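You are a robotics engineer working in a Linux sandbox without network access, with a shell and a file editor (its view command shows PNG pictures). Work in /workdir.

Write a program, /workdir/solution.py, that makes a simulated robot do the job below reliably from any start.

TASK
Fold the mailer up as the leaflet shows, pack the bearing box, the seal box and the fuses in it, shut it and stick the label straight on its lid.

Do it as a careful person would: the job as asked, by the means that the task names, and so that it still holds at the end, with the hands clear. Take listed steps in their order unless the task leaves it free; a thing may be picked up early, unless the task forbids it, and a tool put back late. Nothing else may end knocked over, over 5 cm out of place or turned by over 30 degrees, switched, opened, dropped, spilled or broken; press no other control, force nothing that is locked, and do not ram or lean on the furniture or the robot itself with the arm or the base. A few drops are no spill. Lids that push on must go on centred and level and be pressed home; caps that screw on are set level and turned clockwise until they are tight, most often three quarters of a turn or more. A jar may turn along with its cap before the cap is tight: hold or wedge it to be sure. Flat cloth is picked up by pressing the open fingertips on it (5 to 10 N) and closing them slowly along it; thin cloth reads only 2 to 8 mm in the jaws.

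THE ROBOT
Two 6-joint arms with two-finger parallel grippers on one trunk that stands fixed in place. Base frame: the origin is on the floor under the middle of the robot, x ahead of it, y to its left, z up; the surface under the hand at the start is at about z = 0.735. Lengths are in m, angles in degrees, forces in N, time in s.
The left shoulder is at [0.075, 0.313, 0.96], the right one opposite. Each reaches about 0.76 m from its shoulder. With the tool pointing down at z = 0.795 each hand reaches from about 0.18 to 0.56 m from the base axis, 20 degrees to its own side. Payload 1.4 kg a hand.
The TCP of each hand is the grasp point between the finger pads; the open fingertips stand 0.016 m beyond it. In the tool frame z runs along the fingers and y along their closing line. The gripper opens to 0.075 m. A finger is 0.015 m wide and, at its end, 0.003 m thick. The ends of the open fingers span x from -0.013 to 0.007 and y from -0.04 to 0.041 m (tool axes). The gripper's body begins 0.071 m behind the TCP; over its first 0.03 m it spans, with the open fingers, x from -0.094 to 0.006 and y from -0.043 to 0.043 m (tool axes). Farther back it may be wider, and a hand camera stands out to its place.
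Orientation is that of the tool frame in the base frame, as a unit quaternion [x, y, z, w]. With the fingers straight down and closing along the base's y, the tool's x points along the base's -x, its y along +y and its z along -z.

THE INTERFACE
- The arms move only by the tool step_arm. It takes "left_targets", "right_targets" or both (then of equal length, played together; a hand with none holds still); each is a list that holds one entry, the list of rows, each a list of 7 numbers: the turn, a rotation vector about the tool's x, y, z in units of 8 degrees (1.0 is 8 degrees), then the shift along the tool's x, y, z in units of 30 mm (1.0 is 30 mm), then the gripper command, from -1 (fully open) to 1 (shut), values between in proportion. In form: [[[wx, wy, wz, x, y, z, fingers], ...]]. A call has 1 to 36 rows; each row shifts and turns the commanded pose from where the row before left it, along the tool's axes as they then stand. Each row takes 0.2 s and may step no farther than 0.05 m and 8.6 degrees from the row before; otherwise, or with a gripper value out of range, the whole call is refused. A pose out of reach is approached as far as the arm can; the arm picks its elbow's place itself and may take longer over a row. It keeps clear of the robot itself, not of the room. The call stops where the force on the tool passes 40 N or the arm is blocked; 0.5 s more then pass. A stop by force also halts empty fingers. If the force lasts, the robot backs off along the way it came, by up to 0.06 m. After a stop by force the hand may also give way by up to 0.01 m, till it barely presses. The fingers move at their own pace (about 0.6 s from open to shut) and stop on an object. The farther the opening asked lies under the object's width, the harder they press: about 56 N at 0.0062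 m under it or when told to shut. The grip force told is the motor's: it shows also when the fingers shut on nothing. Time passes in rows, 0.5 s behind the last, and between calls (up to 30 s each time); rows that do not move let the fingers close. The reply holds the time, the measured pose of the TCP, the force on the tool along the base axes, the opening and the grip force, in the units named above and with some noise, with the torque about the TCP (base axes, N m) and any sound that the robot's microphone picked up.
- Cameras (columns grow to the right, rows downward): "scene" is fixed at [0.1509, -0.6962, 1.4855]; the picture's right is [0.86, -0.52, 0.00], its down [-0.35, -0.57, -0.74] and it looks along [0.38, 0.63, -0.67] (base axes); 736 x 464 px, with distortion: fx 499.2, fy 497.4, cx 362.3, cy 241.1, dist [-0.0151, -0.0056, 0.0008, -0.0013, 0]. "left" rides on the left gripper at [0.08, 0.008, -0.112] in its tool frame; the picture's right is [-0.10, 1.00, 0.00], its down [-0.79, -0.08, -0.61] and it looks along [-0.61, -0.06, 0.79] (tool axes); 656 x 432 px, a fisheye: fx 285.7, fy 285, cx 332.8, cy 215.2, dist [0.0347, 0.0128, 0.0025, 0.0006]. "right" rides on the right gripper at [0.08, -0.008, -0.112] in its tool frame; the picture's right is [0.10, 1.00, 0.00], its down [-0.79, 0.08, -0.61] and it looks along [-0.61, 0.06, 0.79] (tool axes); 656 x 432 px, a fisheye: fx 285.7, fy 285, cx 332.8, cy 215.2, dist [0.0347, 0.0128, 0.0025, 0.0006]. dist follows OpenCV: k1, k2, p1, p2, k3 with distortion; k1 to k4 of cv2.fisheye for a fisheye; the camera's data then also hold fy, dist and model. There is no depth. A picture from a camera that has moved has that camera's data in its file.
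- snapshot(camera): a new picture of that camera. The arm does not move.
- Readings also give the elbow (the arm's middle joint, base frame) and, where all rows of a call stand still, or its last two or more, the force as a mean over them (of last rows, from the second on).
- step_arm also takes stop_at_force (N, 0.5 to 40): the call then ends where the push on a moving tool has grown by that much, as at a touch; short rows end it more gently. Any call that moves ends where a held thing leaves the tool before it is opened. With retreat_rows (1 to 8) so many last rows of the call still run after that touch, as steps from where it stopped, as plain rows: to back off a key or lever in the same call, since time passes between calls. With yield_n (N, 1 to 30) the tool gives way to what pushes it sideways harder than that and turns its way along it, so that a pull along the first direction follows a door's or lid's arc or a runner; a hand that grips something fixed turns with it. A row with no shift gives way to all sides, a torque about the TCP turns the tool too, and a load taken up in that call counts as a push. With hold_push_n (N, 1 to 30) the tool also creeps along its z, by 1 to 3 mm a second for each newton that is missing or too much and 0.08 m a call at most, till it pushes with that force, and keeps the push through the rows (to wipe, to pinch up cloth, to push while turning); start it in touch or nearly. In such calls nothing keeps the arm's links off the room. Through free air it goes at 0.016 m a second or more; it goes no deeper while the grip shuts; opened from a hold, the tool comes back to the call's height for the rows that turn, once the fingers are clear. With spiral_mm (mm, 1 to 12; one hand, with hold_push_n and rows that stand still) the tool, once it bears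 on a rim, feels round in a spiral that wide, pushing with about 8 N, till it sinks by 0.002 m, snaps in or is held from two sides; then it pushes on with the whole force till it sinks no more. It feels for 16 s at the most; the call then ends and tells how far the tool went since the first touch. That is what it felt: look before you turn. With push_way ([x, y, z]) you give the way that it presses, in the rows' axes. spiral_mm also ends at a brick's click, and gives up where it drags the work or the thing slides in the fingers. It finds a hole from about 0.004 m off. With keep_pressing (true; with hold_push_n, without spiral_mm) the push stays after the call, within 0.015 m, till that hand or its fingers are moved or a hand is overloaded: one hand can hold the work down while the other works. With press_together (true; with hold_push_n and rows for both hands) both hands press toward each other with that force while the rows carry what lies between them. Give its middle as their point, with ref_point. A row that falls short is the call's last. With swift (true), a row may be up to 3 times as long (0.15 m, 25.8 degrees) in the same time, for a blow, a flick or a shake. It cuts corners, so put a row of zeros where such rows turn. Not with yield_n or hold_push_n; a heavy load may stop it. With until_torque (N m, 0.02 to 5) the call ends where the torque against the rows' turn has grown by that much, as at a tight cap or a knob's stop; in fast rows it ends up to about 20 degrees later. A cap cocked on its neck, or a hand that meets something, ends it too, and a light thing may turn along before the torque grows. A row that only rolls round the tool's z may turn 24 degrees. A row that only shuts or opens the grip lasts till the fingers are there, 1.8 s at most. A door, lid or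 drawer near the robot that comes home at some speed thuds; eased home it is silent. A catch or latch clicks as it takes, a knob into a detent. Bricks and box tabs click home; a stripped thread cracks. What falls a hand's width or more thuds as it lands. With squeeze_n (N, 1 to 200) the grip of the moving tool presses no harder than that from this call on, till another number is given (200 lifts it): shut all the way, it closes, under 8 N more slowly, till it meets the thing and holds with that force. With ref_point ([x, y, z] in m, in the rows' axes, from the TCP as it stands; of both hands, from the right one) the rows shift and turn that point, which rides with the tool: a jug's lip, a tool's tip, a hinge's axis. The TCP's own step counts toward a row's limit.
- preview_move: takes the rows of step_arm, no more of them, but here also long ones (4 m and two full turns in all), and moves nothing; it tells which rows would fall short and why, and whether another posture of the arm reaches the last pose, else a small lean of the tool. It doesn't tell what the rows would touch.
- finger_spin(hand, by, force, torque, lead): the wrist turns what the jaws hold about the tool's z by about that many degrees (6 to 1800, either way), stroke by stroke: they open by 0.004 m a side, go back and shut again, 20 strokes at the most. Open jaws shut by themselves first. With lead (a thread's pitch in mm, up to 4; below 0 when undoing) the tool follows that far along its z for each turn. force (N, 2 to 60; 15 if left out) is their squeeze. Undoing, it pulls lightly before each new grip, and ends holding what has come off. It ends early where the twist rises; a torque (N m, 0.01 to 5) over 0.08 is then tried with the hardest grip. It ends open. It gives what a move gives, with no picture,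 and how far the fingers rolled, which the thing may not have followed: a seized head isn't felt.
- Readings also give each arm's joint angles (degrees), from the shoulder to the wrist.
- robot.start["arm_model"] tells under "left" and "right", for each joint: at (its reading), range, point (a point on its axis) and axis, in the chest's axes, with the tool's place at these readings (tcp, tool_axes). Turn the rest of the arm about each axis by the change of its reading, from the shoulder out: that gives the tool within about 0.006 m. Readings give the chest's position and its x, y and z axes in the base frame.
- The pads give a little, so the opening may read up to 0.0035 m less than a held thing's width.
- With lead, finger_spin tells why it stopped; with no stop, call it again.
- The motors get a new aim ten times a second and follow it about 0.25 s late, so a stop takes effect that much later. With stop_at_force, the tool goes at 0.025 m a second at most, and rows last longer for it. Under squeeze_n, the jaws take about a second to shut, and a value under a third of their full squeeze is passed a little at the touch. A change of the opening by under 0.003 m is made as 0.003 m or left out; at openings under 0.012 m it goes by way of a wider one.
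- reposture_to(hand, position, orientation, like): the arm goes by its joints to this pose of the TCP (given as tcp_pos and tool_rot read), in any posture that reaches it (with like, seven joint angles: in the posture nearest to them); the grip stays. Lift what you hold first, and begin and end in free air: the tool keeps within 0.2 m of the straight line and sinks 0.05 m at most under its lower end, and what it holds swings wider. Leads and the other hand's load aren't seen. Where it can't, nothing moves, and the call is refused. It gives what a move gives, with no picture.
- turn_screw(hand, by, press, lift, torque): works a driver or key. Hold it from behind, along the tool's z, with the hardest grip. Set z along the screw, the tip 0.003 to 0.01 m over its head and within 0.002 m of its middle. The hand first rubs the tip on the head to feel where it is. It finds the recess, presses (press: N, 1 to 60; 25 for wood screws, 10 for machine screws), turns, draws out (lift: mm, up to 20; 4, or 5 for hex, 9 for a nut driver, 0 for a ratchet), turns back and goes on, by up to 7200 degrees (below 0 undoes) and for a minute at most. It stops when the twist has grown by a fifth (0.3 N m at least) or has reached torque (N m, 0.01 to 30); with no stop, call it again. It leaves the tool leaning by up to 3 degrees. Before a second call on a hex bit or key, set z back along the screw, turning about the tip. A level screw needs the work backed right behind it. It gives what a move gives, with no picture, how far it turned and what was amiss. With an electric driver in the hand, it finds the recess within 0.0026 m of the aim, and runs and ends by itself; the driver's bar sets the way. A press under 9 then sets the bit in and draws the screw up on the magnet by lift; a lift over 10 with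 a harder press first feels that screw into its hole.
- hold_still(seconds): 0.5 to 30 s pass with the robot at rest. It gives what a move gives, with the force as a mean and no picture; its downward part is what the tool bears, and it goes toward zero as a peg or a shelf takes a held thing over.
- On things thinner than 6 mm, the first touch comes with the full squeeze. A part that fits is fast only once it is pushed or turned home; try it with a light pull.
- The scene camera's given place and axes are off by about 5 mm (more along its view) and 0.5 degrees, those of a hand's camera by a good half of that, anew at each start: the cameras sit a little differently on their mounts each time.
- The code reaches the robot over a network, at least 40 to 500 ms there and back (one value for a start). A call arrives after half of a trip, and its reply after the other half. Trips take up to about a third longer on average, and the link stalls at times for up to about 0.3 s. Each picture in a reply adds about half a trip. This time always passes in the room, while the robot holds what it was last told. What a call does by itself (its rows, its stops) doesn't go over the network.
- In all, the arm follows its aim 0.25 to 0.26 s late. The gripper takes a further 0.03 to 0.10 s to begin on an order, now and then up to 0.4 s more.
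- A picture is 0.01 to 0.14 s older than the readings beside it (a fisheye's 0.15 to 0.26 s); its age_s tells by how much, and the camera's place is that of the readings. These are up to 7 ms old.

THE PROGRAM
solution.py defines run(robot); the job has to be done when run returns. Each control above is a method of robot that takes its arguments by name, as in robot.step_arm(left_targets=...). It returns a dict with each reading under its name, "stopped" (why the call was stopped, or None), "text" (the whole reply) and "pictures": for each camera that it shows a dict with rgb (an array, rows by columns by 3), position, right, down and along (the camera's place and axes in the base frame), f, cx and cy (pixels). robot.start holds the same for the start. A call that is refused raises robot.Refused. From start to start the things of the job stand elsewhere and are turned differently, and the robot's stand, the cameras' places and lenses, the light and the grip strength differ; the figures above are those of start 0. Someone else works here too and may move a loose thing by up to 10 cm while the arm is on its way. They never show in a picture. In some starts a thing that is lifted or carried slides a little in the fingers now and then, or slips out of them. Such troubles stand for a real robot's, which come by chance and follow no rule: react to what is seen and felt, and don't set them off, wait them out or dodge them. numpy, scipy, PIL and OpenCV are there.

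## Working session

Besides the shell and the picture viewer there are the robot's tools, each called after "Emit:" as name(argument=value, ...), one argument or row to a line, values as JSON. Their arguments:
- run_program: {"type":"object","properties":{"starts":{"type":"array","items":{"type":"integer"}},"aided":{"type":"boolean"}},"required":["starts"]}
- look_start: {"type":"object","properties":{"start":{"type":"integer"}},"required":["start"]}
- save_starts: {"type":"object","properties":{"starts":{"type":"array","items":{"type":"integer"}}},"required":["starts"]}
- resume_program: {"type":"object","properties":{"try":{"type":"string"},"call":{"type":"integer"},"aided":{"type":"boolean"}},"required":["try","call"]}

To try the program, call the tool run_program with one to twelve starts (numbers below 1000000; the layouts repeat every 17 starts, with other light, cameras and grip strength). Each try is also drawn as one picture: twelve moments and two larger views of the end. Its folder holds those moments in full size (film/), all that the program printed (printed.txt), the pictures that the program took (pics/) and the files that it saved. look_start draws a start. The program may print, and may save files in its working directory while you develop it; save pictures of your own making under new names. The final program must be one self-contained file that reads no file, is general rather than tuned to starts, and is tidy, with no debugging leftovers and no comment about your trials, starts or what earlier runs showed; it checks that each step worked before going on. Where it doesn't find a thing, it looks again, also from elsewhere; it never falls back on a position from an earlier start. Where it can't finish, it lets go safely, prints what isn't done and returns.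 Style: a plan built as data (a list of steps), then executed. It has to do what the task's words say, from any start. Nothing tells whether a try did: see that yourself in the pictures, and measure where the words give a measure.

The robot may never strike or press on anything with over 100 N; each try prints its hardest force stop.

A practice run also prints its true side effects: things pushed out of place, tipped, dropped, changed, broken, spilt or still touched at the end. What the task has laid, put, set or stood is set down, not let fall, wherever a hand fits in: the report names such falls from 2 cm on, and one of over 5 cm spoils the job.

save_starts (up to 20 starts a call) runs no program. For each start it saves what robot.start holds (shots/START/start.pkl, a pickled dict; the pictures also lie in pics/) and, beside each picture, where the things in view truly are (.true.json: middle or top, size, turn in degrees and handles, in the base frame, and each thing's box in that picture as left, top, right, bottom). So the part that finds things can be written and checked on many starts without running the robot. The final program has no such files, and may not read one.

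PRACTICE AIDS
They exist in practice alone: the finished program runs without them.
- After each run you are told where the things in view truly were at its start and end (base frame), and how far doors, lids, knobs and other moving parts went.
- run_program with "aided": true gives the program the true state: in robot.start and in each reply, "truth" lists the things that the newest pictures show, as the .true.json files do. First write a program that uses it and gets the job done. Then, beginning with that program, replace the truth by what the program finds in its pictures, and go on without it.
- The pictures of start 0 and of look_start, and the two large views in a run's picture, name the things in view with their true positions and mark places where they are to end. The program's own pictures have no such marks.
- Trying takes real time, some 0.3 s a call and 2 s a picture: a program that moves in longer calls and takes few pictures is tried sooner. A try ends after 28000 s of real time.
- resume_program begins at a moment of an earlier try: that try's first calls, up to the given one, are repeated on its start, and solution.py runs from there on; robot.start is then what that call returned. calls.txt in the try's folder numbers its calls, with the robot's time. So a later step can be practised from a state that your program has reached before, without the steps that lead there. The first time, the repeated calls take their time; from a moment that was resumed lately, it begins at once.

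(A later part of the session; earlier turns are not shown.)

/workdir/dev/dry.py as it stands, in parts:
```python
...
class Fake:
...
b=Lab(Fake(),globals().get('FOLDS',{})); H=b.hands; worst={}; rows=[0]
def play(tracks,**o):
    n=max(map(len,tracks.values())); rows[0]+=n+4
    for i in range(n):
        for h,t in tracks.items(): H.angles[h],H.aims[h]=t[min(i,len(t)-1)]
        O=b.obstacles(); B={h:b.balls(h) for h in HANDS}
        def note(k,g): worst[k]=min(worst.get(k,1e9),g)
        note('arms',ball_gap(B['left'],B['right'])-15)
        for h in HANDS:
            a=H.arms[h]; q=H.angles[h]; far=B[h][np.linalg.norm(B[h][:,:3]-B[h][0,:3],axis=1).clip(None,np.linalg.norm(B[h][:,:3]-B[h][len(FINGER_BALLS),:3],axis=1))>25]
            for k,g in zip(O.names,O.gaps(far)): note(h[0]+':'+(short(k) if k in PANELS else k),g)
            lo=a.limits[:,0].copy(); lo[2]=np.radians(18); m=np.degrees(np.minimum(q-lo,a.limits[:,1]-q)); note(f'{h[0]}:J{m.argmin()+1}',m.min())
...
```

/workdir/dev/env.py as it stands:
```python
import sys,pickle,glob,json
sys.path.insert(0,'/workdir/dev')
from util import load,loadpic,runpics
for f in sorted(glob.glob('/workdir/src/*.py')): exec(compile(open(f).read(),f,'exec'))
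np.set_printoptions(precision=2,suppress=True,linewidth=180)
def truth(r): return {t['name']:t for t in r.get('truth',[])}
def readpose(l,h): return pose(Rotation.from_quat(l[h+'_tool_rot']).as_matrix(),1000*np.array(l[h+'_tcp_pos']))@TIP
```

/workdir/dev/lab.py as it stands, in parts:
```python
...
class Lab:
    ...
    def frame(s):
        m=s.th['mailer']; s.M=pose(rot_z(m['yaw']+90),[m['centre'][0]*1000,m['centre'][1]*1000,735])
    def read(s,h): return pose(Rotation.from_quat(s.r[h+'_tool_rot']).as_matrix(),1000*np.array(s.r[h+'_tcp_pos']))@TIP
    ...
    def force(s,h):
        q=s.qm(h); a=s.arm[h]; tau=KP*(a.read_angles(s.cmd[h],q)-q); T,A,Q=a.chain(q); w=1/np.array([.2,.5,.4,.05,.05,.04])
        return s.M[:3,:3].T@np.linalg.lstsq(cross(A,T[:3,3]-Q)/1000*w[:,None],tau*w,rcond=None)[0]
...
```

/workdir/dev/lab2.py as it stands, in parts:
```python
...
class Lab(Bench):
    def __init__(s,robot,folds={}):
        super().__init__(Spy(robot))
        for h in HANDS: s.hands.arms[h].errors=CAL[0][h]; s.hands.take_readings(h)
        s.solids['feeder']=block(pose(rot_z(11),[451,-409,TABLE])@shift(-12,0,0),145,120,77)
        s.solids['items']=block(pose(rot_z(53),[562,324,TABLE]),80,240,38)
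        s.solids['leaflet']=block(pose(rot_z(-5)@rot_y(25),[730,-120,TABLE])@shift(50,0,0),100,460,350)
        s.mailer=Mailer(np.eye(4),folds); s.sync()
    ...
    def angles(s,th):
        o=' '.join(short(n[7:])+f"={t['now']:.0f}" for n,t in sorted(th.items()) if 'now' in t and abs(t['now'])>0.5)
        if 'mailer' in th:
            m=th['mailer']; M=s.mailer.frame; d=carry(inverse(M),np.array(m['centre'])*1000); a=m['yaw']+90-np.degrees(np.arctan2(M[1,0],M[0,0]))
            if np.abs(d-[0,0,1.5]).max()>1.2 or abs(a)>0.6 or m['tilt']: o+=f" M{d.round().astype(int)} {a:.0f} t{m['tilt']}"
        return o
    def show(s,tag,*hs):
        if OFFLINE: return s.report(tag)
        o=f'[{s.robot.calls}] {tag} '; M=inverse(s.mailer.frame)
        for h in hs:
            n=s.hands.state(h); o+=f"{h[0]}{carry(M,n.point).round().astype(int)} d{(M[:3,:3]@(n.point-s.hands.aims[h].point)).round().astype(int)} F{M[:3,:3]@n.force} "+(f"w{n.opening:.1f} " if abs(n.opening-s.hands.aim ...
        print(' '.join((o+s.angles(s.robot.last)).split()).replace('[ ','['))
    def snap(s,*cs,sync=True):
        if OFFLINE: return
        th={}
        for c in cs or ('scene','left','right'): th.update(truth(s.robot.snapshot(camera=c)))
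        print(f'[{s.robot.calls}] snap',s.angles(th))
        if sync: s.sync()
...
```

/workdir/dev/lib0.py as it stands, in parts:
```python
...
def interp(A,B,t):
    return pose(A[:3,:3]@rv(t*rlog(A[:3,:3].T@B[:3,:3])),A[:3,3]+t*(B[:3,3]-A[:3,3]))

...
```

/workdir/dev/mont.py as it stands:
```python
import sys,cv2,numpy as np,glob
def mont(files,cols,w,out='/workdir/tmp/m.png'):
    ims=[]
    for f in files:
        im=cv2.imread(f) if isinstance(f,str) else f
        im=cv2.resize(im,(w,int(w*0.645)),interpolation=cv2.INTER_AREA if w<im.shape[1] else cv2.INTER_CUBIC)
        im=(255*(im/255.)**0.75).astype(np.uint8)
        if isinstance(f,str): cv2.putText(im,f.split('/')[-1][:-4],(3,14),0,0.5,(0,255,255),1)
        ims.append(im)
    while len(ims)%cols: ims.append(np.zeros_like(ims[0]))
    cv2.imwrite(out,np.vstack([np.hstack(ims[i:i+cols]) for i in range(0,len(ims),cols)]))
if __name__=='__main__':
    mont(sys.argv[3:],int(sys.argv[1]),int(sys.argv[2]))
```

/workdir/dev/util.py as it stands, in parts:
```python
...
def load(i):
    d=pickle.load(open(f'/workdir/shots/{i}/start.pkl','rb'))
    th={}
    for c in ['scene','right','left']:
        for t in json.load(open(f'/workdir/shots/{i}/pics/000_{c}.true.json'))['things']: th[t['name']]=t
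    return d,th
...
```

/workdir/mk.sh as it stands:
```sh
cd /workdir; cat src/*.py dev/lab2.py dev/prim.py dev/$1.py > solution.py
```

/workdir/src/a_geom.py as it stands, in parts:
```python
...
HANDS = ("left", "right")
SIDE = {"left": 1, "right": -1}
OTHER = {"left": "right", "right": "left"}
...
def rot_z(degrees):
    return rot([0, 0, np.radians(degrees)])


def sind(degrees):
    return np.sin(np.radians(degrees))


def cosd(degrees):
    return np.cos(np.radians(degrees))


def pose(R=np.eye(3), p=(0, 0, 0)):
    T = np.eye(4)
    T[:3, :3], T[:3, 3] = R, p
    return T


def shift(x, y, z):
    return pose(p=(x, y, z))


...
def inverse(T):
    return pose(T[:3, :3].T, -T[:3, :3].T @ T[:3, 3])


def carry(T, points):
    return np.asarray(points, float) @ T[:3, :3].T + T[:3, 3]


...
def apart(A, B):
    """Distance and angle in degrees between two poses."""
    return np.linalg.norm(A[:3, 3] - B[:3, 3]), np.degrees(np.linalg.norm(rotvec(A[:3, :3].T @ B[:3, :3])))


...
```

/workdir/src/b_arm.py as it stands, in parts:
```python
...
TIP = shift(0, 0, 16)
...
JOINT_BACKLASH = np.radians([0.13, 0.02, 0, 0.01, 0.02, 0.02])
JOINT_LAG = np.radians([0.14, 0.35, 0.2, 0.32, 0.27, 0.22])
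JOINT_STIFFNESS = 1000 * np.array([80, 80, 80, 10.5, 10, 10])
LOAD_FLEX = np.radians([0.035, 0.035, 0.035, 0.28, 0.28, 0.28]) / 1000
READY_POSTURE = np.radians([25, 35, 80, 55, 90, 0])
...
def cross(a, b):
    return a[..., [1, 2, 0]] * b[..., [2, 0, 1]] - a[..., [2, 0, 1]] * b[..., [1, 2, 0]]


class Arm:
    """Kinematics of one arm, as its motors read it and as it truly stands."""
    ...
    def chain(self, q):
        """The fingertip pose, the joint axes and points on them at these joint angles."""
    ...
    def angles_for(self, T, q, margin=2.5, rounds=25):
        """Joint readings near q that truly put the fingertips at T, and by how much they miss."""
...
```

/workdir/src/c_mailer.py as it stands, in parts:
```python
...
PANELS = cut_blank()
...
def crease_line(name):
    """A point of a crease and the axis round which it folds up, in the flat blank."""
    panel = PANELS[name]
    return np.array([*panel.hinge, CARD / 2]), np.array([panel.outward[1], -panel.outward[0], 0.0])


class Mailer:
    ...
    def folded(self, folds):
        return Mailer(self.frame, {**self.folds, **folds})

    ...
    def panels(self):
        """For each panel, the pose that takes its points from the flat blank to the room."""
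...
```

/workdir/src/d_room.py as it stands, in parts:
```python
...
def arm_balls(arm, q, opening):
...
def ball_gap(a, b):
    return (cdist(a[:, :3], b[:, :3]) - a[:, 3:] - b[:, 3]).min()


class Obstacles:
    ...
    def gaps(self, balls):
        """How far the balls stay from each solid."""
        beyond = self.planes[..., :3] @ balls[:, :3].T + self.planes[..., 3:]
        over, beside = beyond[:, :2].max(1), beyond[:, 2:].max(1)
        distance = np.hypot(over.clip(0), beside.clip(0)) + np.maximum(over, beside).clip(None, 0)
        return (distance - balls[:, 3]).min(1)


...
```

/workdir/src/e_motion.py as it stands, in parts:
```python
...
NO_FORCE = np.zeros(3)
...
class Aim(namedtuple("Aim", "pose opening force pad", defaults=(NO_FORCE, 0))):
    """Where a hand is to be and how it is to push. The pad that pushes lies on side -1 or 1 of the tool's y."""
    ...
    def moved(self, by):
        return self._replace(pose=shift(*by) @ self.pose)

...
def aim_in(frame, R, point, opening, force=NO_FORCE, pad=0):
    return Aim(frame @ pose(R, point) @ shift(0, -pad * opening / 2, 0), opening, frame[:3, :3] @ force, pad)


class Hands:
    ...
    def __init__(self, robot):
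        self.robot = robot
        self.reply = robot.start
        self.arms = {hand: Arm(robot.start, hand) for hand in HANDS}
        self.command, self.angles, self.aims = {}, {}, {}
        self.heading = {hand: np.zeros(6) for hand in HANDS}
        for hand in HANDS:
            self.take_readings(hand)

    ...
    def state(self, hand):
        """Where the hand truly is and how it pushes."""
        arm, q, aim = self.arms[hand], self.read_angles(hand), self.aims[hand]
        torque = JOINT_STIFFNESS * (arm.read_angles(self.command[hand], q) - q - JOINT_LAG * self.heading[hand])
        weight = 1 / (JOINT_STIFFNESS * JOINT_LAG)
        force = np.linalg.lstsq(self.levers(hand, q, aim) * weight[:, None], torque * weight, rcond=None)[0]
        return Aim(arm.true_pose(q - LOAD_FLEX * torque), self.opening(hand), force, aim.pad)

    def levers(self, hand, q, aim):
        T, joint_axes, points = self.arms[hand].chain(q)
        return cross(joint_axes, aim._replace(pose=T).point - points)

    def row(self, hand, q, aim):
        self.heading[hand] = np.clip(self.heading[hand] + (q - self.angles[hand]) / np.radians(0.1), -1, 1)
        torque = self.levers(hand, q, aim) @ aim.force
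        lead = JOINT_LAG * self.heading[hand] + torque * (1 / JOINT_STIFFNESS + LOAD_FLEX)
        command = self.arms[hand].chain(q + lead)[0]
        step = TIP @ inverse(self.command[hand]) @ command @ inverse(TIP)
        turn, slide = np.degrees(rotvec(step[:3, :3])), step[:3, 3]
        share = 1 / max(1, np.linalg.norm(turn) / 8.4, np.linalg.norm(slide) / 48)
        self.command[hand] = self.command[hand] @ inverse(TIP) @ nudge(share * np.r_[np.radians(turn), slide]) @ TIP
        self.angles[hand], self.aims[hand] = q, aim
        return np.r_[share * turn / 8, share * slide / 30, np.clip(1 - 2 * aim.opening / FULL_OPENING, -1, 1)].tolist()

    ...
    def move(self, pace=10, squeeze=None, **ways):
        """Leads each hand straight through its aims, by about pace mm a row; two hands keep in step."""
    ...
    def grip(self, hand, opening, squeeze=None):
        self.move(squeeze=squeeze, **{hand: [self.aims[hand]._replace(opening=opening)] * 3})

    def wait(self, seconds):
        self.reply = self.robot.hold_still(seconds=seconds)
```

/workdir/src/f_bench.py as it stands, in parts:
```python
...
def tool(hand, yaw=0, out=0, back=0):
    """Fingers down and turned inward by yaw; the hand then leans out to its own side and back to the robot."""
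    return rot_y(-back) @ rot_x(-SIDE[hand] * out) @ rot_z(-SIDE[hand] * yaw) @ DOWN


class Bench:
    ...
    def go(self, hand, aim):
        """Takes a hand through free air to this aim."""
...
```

```bash
cd /workdir; python3 -c "
import pickle,numpy as np
np.set_printoptions(precision=0,suppress=True)
D=pickle.load(open('runs/018_start0/data.pkl','rb')); print(len(D))
big=sorted([d for d in D if not d['bl']],key=lambda d:-d['off'][0])[:5]
for d in [d for d in D if d['bl']]+big+D[:2]: print(d['bl'],d['j'],d['F'],d['still'],round(d['dt'],1),np.degrees(d['lead']),np.array(d['off']),d['moved'])
"
```

```text
Traceback (most recent call last):
  File "<string>", line 4, in <module>
    D=pickle.load(open('runs/018_start0/data.pkl','rb')); print(len(D))
                  ~~~~^^^^^^^^^^^^^^^^^^^^^^^^^^^^^^^^^
FileNotFoundError: [Errno 2] No such file or directory: 'runs/018_start0/data.pkl'
```

```bash
cd /workdir; python3 -c "
import pickle,numpy as np
np.set_printoptions(precision=0,suppress=True)
L=pickle.load(open('runs/018_start0/log.pkl','rb')); t=0
for i,l in enumerate(L):
    if 'snap' in l: continue
    m=[x for x in l['text'].split('\n') if 'out of reach' in x or 'stopped in' in x]
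    if i<8 or m or L[i+1]['stopped'] or i>39: print(i+1,round(l['time']-t,1),np.array(l['left_tcp_pos'])*1000,np.array(l['left_ft_force']),np.array(l['left_joint angles'])[[1,3,4,5]],[x[11:70] if 'stopped' in x else x[55:] for x in m])
    t=l['time']
"
```

```text
1 4.9 [530. -42. 784.] [ 4. -3. -1.] [61. 63. 23. 77.] []
2 2.3 [527. -39. 762.] [ 2. -2.  2.] [63. 65. 21. 77.] []
3 2.4 [525. -42. 762.] [-4.  2.  0.] [62. 66. 20. 76.] ['row 6 (left hand): the arm was blocked (hand on something o']
4 1.3 [515. -37. 765.] [-4.  1.  0.] [62. 65. 24. 77.] []
5 1.3 [521. -38. 768.] [-6.  3.  0.] [62. 63. 26. 79.] []
6 2.5 [525. -39. 760.] [-3.  2.  6.] [63. 64. 22. 78.] []
7 2.4 [526. -44. 765.] [-4.  2. -0.] [62. 66. 19. 77.] ['row 7 (left hand): the arm was blocked (hand on something o']
8 1.3 [517. -36. 767.] [-1.  1.  0.] [62. 64. 25. 79.] []
10 2.3 [524. -35. 760.] [ 3. -2.  5.] [63. 64. 23. 77.] []
11 2.5 [523. -41. 763.] [-5.  3.  0.] [62. 66. 20. 75.] ['row 8 (left hand): the arm was blocked (hand on something o']
15 1.7 [330.  -4. 754.] [ 1. -1. 21.] [ 35. 121.  -3.  80.] ["n: row 5 (row 5: the arm would meet the robot's body; short by 0.015 m and 3.0 degrees)"]
16 1.4 [327.  -2. 758.] [ 3. -2.  9.] [ 34. 120.   1.  82.] []
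17 3.3 [339.  40. 759.] [ 2. -1. -0.] [ 41. 102.  29.  81.] ['row 13 (left hand): the force on the tool passed its limit ']
18 4.3 [393. -39. 777.] [ 2. -2. -0.] [ 39. 105.   4. 108.] ['n: row 13 (row 13: the arm would meet the other arm; short by 0.005 m and 3.0 degrees)']
19 3.9 [462. -10. 793.] [ 3. -2. -0.] [55. 67. 40. 98.] ['n: row 16 (row 16: the arm would meet the other arm; short by 0.006 m and 2.0 degrees)']
21 2.3 [505. -28. 762.] [ 1. -1.  0.] [57. 76. 15. 78.] []
22 3.0 [505. -33. 763.] [-1.  1.  0.] [57. 76. 14. 77.] ['row 9 (left hand): the arm was blocked (hand on something o']
25 2.4 [457. -32. 762.] [-2.  2.  4.] [48. 92.  7. 80.] []
26 2.2 [461. -35. 766.] [-0. -0.  0.] [48. 93.  5. 80.] ['row 5 (left hand): the arm was blocked (hand on something o']
29 2.3 [389. -30. 764.] [-0. -1.  2.] [ 38. 116. -12.  95.] []
30 2.8 [393. -36. 768.] [ 1. -0. -1.] [ 38. 116. -14.  95.] ['row 8 (left hand): the arm was blocked (hand on something o']
33 2.4 [479. -53. 762.] [-4.  4.  6.] [56. 75. 20. 82.] []
34 2.5 [481. -57. 764.] [-2.  1.  0.] [56. 76. 17. 81.] ['row 6 (left hand): the arm was blocked (hand on something o']
39 0.9 [356. -12. 756.] [ 3. -2. 18.] [ 38. 110.   9. 108.] ["n: row 1 (row 1: the arm would meet the robot's body; short by 0.01 m and 2.0 degrees)"]
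41 4.5 [371.  19. 753.] [ 2.  3. 17.] [57. 74. 50. 96.] []
42 2.3 [370.  19. 751.] [ 1.  6. 26.] [56. 76. 48. 97.] []
43 1.8 [372.  27. 759.] [-0.  0.  0.] [54. 78. 48. 99.] ['row 6 (left hand): the arm was blocked (hand on something o']
44 1.2 [371.  22. 756.] [-0. -0.  2.] [54. 78. 47. 98.] ['n: row 2 (row 2: the arm would meet the other arm; short by 0.01 m and 0.0 degrees)']
```

```bash
cd /workdir; cat > dev/t.py <<'E'
exec(open('/workdir/dev/env.py').read())
d,_=load(0); M=pose(rot_z(-2),[364,-80,735])
def off(tag,h,lean,P,F):
    a=Arm(d,h); A=aim_in(M,tool(h,**lean),P,0,F); q,_=a.angles_for(A.pose,READY_POSTURE*[-SIDE[h],1,1,1,1,1]); T,ax,pt=a.chain(q); tq=cross(ax,T[:3,3]-pt)@A.force; lead=tq*(1/JOINT_STIFFNESS)
    print(tag,F,np.array(apart(T@inverse(TIP),a.chain(q+lead)[0]@inverse(TIP))).round(),np.degrees(lead).round())
off('a no','left',dict(out=8,back=25),[186,110,3],[0,-12,-3]); off('a BL','left',dict(out=8,back=25),[186,110,12],[0,-12,-.5])
off('c no','left',dict(out=6,back=20),[186,110,3],[0,-11,-2]); off('c BL','left',dict(out=6,back=20),[186,110,12],[0,-11.3,.5]); off('c no','left',dict(out=6,back=20),[186,110,12],[0,-8.3,1])
off('b no','left',{},[130,190,0],[18,0,-22]); off('b BL','left',{},[130,190,0],[20,0,-22]); off('3 no','left',{},[130,190,0],[0,-22,-22])
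off('d BL','left',dict(out=25,back=20),[170,50,3],[0,0,-26]); off('d no','right',dict(out=25,back=20),[170,-50,3],[0,0,-26]); off('1 no','left',dict(out=8,back=25),[130,190,0],[0,-6,-22]);off('4 no','left',dict(out=55),[130,190,0],[0,0,-22])
off('a right','right',dict(out=25,back=20),[170,-50,3],[0,7,-22])
E
python3 dev/t.py; python3 dev/mont.py 2 700 $(ls runs/017_start0/pics/*left.png | sed -n 2,3p)
```

```text
a no [0, -12, -3] [82. 15.] [  4.   0.  -1.  -6. -11.   3.]
a BL [0, -12, -0.5] [89. 16.] [  4.  -1.  -1.  -7. -11.   3.]
c no [0, -11, -2] [77. 14.] [  4.  -0.  -1.  -6. -10.   3.]
c BL [0, -11.3, 0.5] [87. 15.] [  4.  -1.  -1.  -7. -11.   3.]
c no [0, -8.3, 1] [66. 12.] [ 3. -1. -1. -5. -8.  2.]
b no [18, 0, -22] [120.  26.] [ -2.   5.  -0. -29.   8.  -0.]
b BL [20, 0, -22] [132.  30.] [ -3.   4.  -1. -31.   9.  -0.]
3 no [0, -22, -22] [131.  21.] [  7.   6.   2. -16. -20.   6.]
d BL [0, 0, -26] [186.  29.] [ 0. 10.  6. 12.  8. -3.]
d no [0, 0, -26] [146.  24.] [ 0.  9.  5.  9. 10. -3.]
1 no [0, -6, -22] [110.  18.] [ 2.  7.  4.  6. -4.  1.]
4 no [0, 0, -22] [117.  20.] [ 0.  7.  3. -4. 19. -5.]
a right [0, 7, -22] [110.  17.] [ 2.  7.  4.  6.  2. -1.]
```

View /workdir/tmp/m.png

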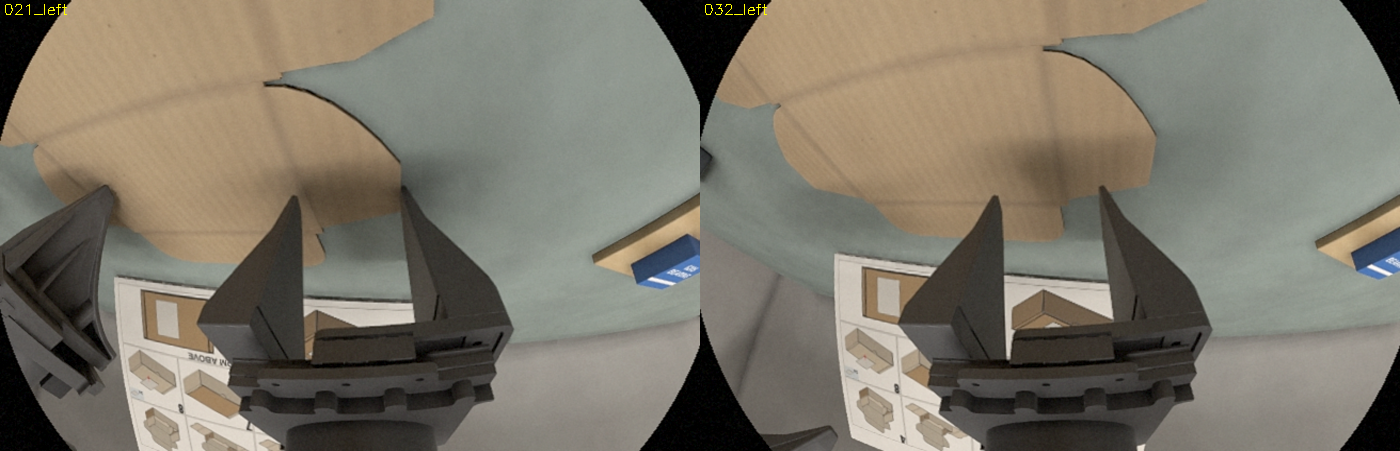

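```bash
cd /workdir
python3 - <<'E'
s=open('src/e_motion.py').read()
old=s[s.index("        torque = self.levers(hand, q, aim) @ aim.force"):s.index("        step = TIP @")]
s=s.replace(old,"        command = self.lead(hand, q, aim)\n")
s=s.replace("    def row(self","""    def give(self, hand, torque):
        \"\"\"How far the links stay behind their motors.\"\"\"
        return LOAD_FLEX * torque + JOINT_BACKLASH * np.clip(self.heading[hand] + torque / 400, -1, 1)

    def lead(self, hand, q, aim):
        \"\"\"The pose to command for this aim. A push is eased where the arm would count as blocked.\"\"\"
        arm, torque = self.arms[hand], self.levers(hand, q, aim) @ aim.force
        for share in 0.96 ** np.arange(40):
            self.led[hand] = (q + JOINT_LAG * self.heading[hand] + share * torque / JOINT_STIFFNESS
                              + self.give(hand, share * torque))
            command = arm.chain(self.led[hand])[0]
            distance, angle = apart(command, arm.chain(q)[0])
            if distance < min(24 + 4.9 * share * np.linalg.norm(aim.force), 135) and angle < 24:
                break
        return command

    def row(self""")
s=s.replace("q - LOAD_FLEX * torque)","q - self.give(hand, torque))")
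s=s.replace("self.command, self.angles, self.aims = {}, {}, {}","self.command, self.angles, self.led, self.aims = {}, {}, {}, {}")
open('src/e_motion.py','w').write(s)
s=open('dev/dry.py').read()
s=s.replace("H.angles[h],H.aims[h]=t[min(i,len(t)-1)]","H.row(h,*t[min(i,len(t)-1)])")
s=s.replace("        for h in HANDS:\n","""        C={h:arm_balls(H.arms[h],H.led.get(h,H.angles[h]),H.aims[h].opening) for h in HANDS}
        note('cmd',min(ball_gap(C['left'],C['right']),ball_gap(C['left'],B['right']),ball_gap(B['left'],C['right']))-15)
        for h in HANDS:
            note(h[0]+':cmdbody',O.gaps(C[h])[1:3].min())
""")
open('dev/dry.py','w').write(s)
E
cat > dev/prim.py <<'E'
UP=np.array([0,0,1.])
def low(R): return max(-6*R[2,0],9*R[2,0])
def hold(b,h,u,v,N=22,z=3,**lean):
    R=tool(h,**lean); z+=low(R); b.go(h,b.aim(R,[u,v,z+20],0))
    b.hands.move(pace=4,**{h:[b.aim(R,[u,v,z],0),b.aim(R,[u,v,z-2],0),b.aim(R,[u,v,z-3],0),b.aim(R,[u,v,z],0,[0,0,-N])]})
def unhold(b,h,up=40):
    a=b.hands.aims[h]._replace(force=NO_FORCE); b.hands.move(**{h:[a,a.moved([0,0,up])]})
def park(b,h): b.go(h,b.aim(tool(h,out=20,back=10),[-20,SIDE[h]*230,150],0))
class Arc:
    def __init__(s,b,name,along):
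        p,ax=crease_line(name); s.b=b; s.out=np.array([*PANELS[name].outward,0.]); s.p=p+along*np.abs(ax); s.T=b.mailer.panels[PANELS[name].parent]
    def dirs(s,a): return s.T[:3,:3]@(s.out*cosd(a)+UP*sind(a)),s.T[:3,:3]@(UP*cosd(a)-s.out*sind(a))
    def aim(s,R,a,r,off,w,rad=0,tan=0,pad=0):
        e,t=s.dirs(a); return aim_in(np.eye(4),s.b.mailer.frame[:3,:3]@R,carry(s.T,s.p)+r*e-off*t,w,-rad*e+tan*t,pad)
    def read(s,n,off=0,dz=0):
        d=carry(inverse(s.T),n.point-[0,0,dz])-s.p; r=np.hypot(d[2],d@s.out); a=(np.degrees(np.arctan2(d[2],d@s.out)+off/r)+60)%360-60; e,t=s.dirs(a); return a,r,-n.force@e,n.force@t
def prise(b,h,name,along,L,R,holder,radial=7.5,top=50,T=4):
    H=b.hands; A=Arc(b,name,along); pad=np.sign(R[:,1]@A.out)
    def at(a,rad,tan,r=L-1.5): return A.aim(R,a,r,1.2,45,rad,tan,pad).moved([0,0,low(R)])
    b.go(h,at(0,0,0,L+5).moved([0,0,15])); hold(b,OTHER[h],**holder)
    H.move(pace=3,**{h:[at(0,0,0,L+5),at(0,0,0,L+5).moved([0,0,-2]),at(0,0,-2,L+5),at(0,5,-2),at(0,radial,-2),at(0,radial,-2)]}); o='prise'
    for a in (0,15,top):
        if a: H.move(pace=2.5,**{h:[at(x,radial,T*min(x/25,1)) for x in range(0 if a==15 else 20,a+1,5)]})
        o+=' |a=%.0f r=%.1f R=%.1f T=%.1f'%A.read(H.state(h),1.2,low(R))
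    b.show(o)
    H.move(pace=6,**{h:[at(a-5,radial*0.7,T*0.6),at(a*0.6,3,0),at(a*0.5,0,0,L+12)]})
def sweep(b,h,A,at,angles,off=1.5,T=2,most=20):
    H=b.hands; o='sweep'; last=angles[0]
    for a in angles[1:]:
        H.move(pace=4,**{h:[at(x,T) for x in np.linspace(last,a,2+int((a-last)/5))[1:]]}); last=a
        m=A.read(H.state(h),off); o+=f' |{a:.0f}:'+'%.0f r%.0f R%.0f T%.1f'%m; T=min(m[3],most)
    b.show(o); return T
E
cat > dev/e5.py <<'E'
def exp(b):
    H=b.hands; h='left'; o='right'; s=1; L=49.5; U=186; W='left lid wing'
    prise(b,h,W,U,L,tool(h,out=6,back=25),dict(u=160,v=-60,out=15,back=15,N=20))
    A=Arc(b,W,U); R=tool(h,out=12,back=25)
    H.move(pace=5,**{h:[b.aim(R,[U,s*138,20],45,pad=s),b.aim(R,[U,s*135,7],45,pad=s)]})
    def at(a,T):
        R=tool(h,out=np.interp(a,[50,90],[12,0]),back=25); return A.aim(R,a,L,1.5,45,np.interp(a,[20,60],[2,0]),T,s).moved(np.interp(a,[40,90],[12,20])*(b.mailer.frame[:3,:3]@R[:,2]*[0,1,1]))
    sweep(b,h,A,at,[20,40,65,90])
    a=at(90,3)
    H.move(pace=3,**{h:[aim_in(np.eye(4),a.pose[:3,:3],a.point,w,a.force,s) for w in (34,28,22,16,10,4,0,0)]}); b.show('gripped',h)
    unhold(b,o); hold(b,o,-25,-s*40,N=25,yaw=80,out=20,back=5); b.snap('scene'); b.show('held',o,h)
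    G=inverse(b.mailer.folded({W:90}).panels[W])@H.aims[h].pose; F=H.aims[h].force; M=b.mailer.frame[:3,:3]
    def P(): T=b.mailer.panels[W]@G@shift(0,0,-9); return pose(M@tool(h,back=25+ab*0.4),T[:3,3])@shift(0,0,9)
    for th,ab in ((15,7),(35,17),(55,27),(70,33),(85,39),(100,45),(115,50),(130,55),(142,60),(150,62),(150,62)):
        b.mailer=b.mailer.folded({W:90,'back wall':th,'lid':ab-th})
        H.move(pace=4,**{h:Aim(P(),0,F)}); n=H.state(h); b.show(f'{th} {ab-th} e{apart(n.pose,H.aims[h].pose)[1]:.0f}',h)
        f=M.T@n.force; f[1]=-3*s; F=M@f
        if np.linalg.norm(f)>20: break
    b.snap(sync=False)
    H.wait(5); b.show('waited',h)
    for k,(th,ab) in enumerate(((th*.87,ab*.95),(th*.73,ab*.85),(th*.6,ab*.72))):
        b.mailer=b.mailer.folded({W:90,'back wall':th,'lid':ab-th})
        H.move(pace=4,**{h:Aim(P(),0,F*(2-k)/3)}); b.show(f'{th:.0f}',h)
    H.grip(h,40); H.move(**{h:H.aims[h].moved(-50*H.aims[h].pose[:3,2])}); b.snap()
E
python3 dev/dry.py e5 | cut -c1-150| grep -v ' $'; sh mk.sh e5
```

```text
held cmd=10
15 -8 e0 l:llw=-2
35 -18 e0 l:llw=-2
55 -28 e0 l:llw=-2
70 -37 e0 cmd=1 l:llw=-2
85 -46 e0 arms=10 cmd=-9 l:llw=-2
100 -55 e0 arms=7 cmd=-10 l:llw=-2
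115 -65 e0 arms=7 cmd=-8 l:llw=-2
130 -75 e0 arms=8 cmd=-3 l:llw=-2
142 -82 e0 cmd=3 l:llw=-2
150 -88 e0 cmd=8 l:llw=-1
150 -88 e0 cmd=8 l:llw=-1
130 cmd=7 l:llw=-0
110 arms=9 cmd=4 l:llw=1
90 arms=7 cmd=5 l:llw=2
time 75.4
```

Emit:
run_program(
  starts=[0],
  aided=true,
)

```text
start 0: the program ran to its end; ended at 64 s after 30 calls; force stops 0; side effects: pk mailer is still touched; pk mailer left dust is still touched; picture: runs/019_start0/film.png
truly, at the start (base frame, m): mailer middle [0.364, -0.08, 0.736], turned -92.0 degrees; bearing box middle [0.63, 0.273, 0.753], turned 65.0 degrees; mailer inside top [0.368, -0.08, 0.738], turned -92.0 degrees; seal box middle [0.562, 0.324, 0.758], turned 54.0 degrees; fuses middle [0.493, 0.375, 0.755], turned 64.0 degrees; label middle [0.409, -0.417, 0.81], turned -79.0 degrees; mailer front wall middle [0.279, -0.077, 0.736], turned to 0.0 degrees (shut 90.0, open 0.0); mailer right front ear middle [0.276, -0.192, 0.736], turned to -0.0 degrees (shut 90.0, open 0.0); mailer right outer wall middle [0.36, -0.202, 0.736], turned to -0.0 degrees (shut 90.0, open 0.0); mailer right wall top middle [0.358, -0.235, 0.736], turned to 0.0 degrees (shut 90.0, open 0.0); mailer back wall middle [0.449, -0.083, 0.736], turned to -0.0 degrees (shut 90.0, open 0.0); mailer right inner wall middle [0.357, -0.267, 0.736], turned to 0.0 degrees (shut 90.0, open 0.0); mailer right back ear middle [0.444, -0.198, 0.736], turned to 0.0 degrees (shut 90.0, open 0.0); mailer left front ear middle [0.283, 0.038, 0.736], turned to -0.0 degrees (shut 90.0, open 0.0); mailer left outer wall middle [0.368, 0.042, 0.736], turned to -0.0 degrees (shut 90.0, open 0.0); mailer left wall top middle [0.369, 0.075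, 0.736], turned to 0.0 degrees (shut 90.0, open 0.0)
truly, at the end (base frame, m): mailer middle [0.356, -0.09, 0.736], turned -89.0 degrees; bearing box middle [0.63, 0.273, 0.753], turned 65.0 degrees; mailer inside top [0.36, -0.09, 0.738], turned -89.0 degrees; seal box middle [0.526, 0.324, 0.758], turned 58.0 degrees; fuses middle [0.493, 0.375, 0.755], turned 64.0 degrees; label middle [0.409, -0.417, 0.81], turned -79.0 degrees; mailer left lid wing middle [0.424, -0.005, 0.852], turned to 85.3 degrees (shut 90.0, open 0.0); mailer front wall middle [0.271, -0.091, 0.737], turned to 1.3 degrees (shut 90.0, open 0.0); mailer right outer wall middle [0.358, -0.212, 0.737], turned to 0.6 degrees (shut 90.0, open 0.0); mailer back wall middle [0.421, -0.089, 0.765], turned to 74.0 degrees (shut 90.0, open 0.0); mailer right front ear middle [0.273, -0.205, 0.737], turned to 0.2 degrees (shut 90.0, open 0.0); mailer lid middle [0.445, -0.089, 0.845], turned to -1.3 degrees (shut 90.0, open 0.0); mailer left back ear middle [0.419, 0.026, 0.763], turned to 0.1 degrees (shut 90.0, open 0.0); mailer tuck flap middle [0.469, -0.088, 0.921], turned to 0.2 degrees (shut 90.0, open 0.0); mailer right back ear middle [0.422, -0.204, 0.763], turned to 0.2 degrees (shut 90.0, open 0.0); mailer right wall top middle [0.358, -0.244, 0.737], turned to -0.0 degrees (shut 90.0, open 0.0)
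truly, parts that move: mailer front wall turns from 90 (shut) to 0 (open) degrees: 0 at the start, 0 to 2.4 on the way, 1.3 at the end; mailer right front ear turns from 90 (shut) to 0 (open) degrees: -0 at the start, -0 to 0.2 on the way, 0.2 at the end; mailer right outer wall turns from 90 (shut) to 0 (open) degrees: -0 at the start, -0 to 0.6 on the way, 0.6 at the end; mailer right wall top turns from 90 (shut) to 0 (open) degrees: 0 at the start, 0 to 0 on the way, -0 at the end; mailer back wall turns from 90 (shut) to 0 (open) degrees: -0 at the start, -0.1 to 74.3 on the way, 74 at the end; mailer right inner wall turns from 90 (shut) to 0 (open) degrees: 0 at the start, 0 to 0 on the way, -0 at the end; mailer right back ear turns from 90 (shut) to 0 (open) degrees: 0 at the start, 0 to 0.2 on the way, 0.2 at the end; mailer left front ear turns from 90 (shut) to 0 (open) degrees: -0 at the start, -0 to -0 on the way, -0 at the end
[6] prise |a=0 r=47.6 R=7.5 T=-2.5 |a=11 r=48.4 R=5.1 T=1.4 |a=94 r=49.1 R=5.1 T=5.2 llw=92
[11] sweep |40:50 r33 R-1 T1.0 |65:60 r36 R-0 T1.0 |90:87 r33 R-1 T1.1 llw=87
[12] gripped l[187 83 41] d[1 -1 8] F[0.7 -3.2 -1.6] w2.2 llw=90
[16] snap bw=1 llw=87 M[  0 -14   1] -2 t0
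[16] held r[-28 -26 5] d[-3 1 0] F[-0.1 -0.3 -24.7] l[185 86 41] d[3 -17 8] F[0.2 -1. -0.8] w1.8 bw=1 llw=87
[17] 15 -8 e4 l[182 85 51] d[6 -18 -3] F[-2.9 0.2 3.5] w1.8 bw=5 llw=86 l=-1
[18] 35 -18 e4 l[169 85 82] d[10 -18 -1] F[-5.6 -0.3 4.6] w1.8 bw=18 fw=2 llw=87 l=-7 row=1 M[-1 1 4] 0 t2
[19] 55 -28 e3 l[141 87 109] d[6 -17 4] F[-6.3 -0.9 3.8] w1.8 bw=34 fw=2 llw=87 l=-7 row=1 M[-2 1 4] 1 t2
[20] 70 -37 e3 l[119 90 120] d[3 -13 4] F[-6.8 -1.1 3.5] w2.2 bw=44 fw=2 llw=87 l=-7 row=1 M[-4 3 3] 2 t1
[21] 85 -46 e3 l[98 93 126] d[4 -11 4] F[-7.9 -1.3 3.6] w2.2 bw=54 fw=1 llw=86 l=-8 row=1 M[-6 4 2] 4 t0
[22] 100 -55 e3 l[76 93 133] d[5 -11 9] F[-7.7 -2. 1.3] w2.2 bw=63 fw=1 llw=86 l=-10 row=1 M[-7 4 1] 4 t0
[23] 115 -65 e4 l[61 91 135] d[10 -12 14] F[-6.6 -2.7 -2.9] w2.2 bw=69 fw=1 llw=86 l=-9 row=1 M[-8 3 1] 5 t0
[24] 130 -75 e6 l[48 90 136] d[17 -14 21] F[-6.3 -3.1 -8.1] w2.2 bw=73 fw=1 llw=86 l=-7 row=1 M[-8 3 1] 5 t0
[25] 142 -82 e7 l[40 90 134] d[23 -14 28] F[-4.7 -3.5 -13.1] w2.2 bw=74 fw=1 llw=85 l=-4 row=1 M[-8 3 1] 5 t0
[26] 150 -88 e8 l[36 89 133] d[26 -15 33] F[-1.9 -3.6 -16.1] w2.2 bw=74 fw=1 llw=85 l=-2 row=1 M[-8 3 1] 5 t0
   >> left hand out of reach, approached as far as the arm can: row 1 (row 1: the arm would meet the robot's body; short by 0.008 m and 1.0 degrees)
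TROUBLE a place was out of reach
[27] stop l[33 89 128] d[0 0 0] F[0.4 -0.1 -0.6] w2.2 r[-32 -25 5] d[-7 2 0] F[0.3 -0.4 -25.7] bw=74 fw=1 llw=85 l=-1 row=1 M[-8 3 1] 5 t0
[30] snap bw=74 fw=1 llw=85 l=-1 row=1 M[-8  3  1] 5 t0
```

```bash
cd /workdir; python3 dev/mont.py 3 600 $(ls runs/019_start0/pics/*.png | tail -3) $(ls runs/019_start0/film/*.png | tail -3)
```

```text
(no output)
```

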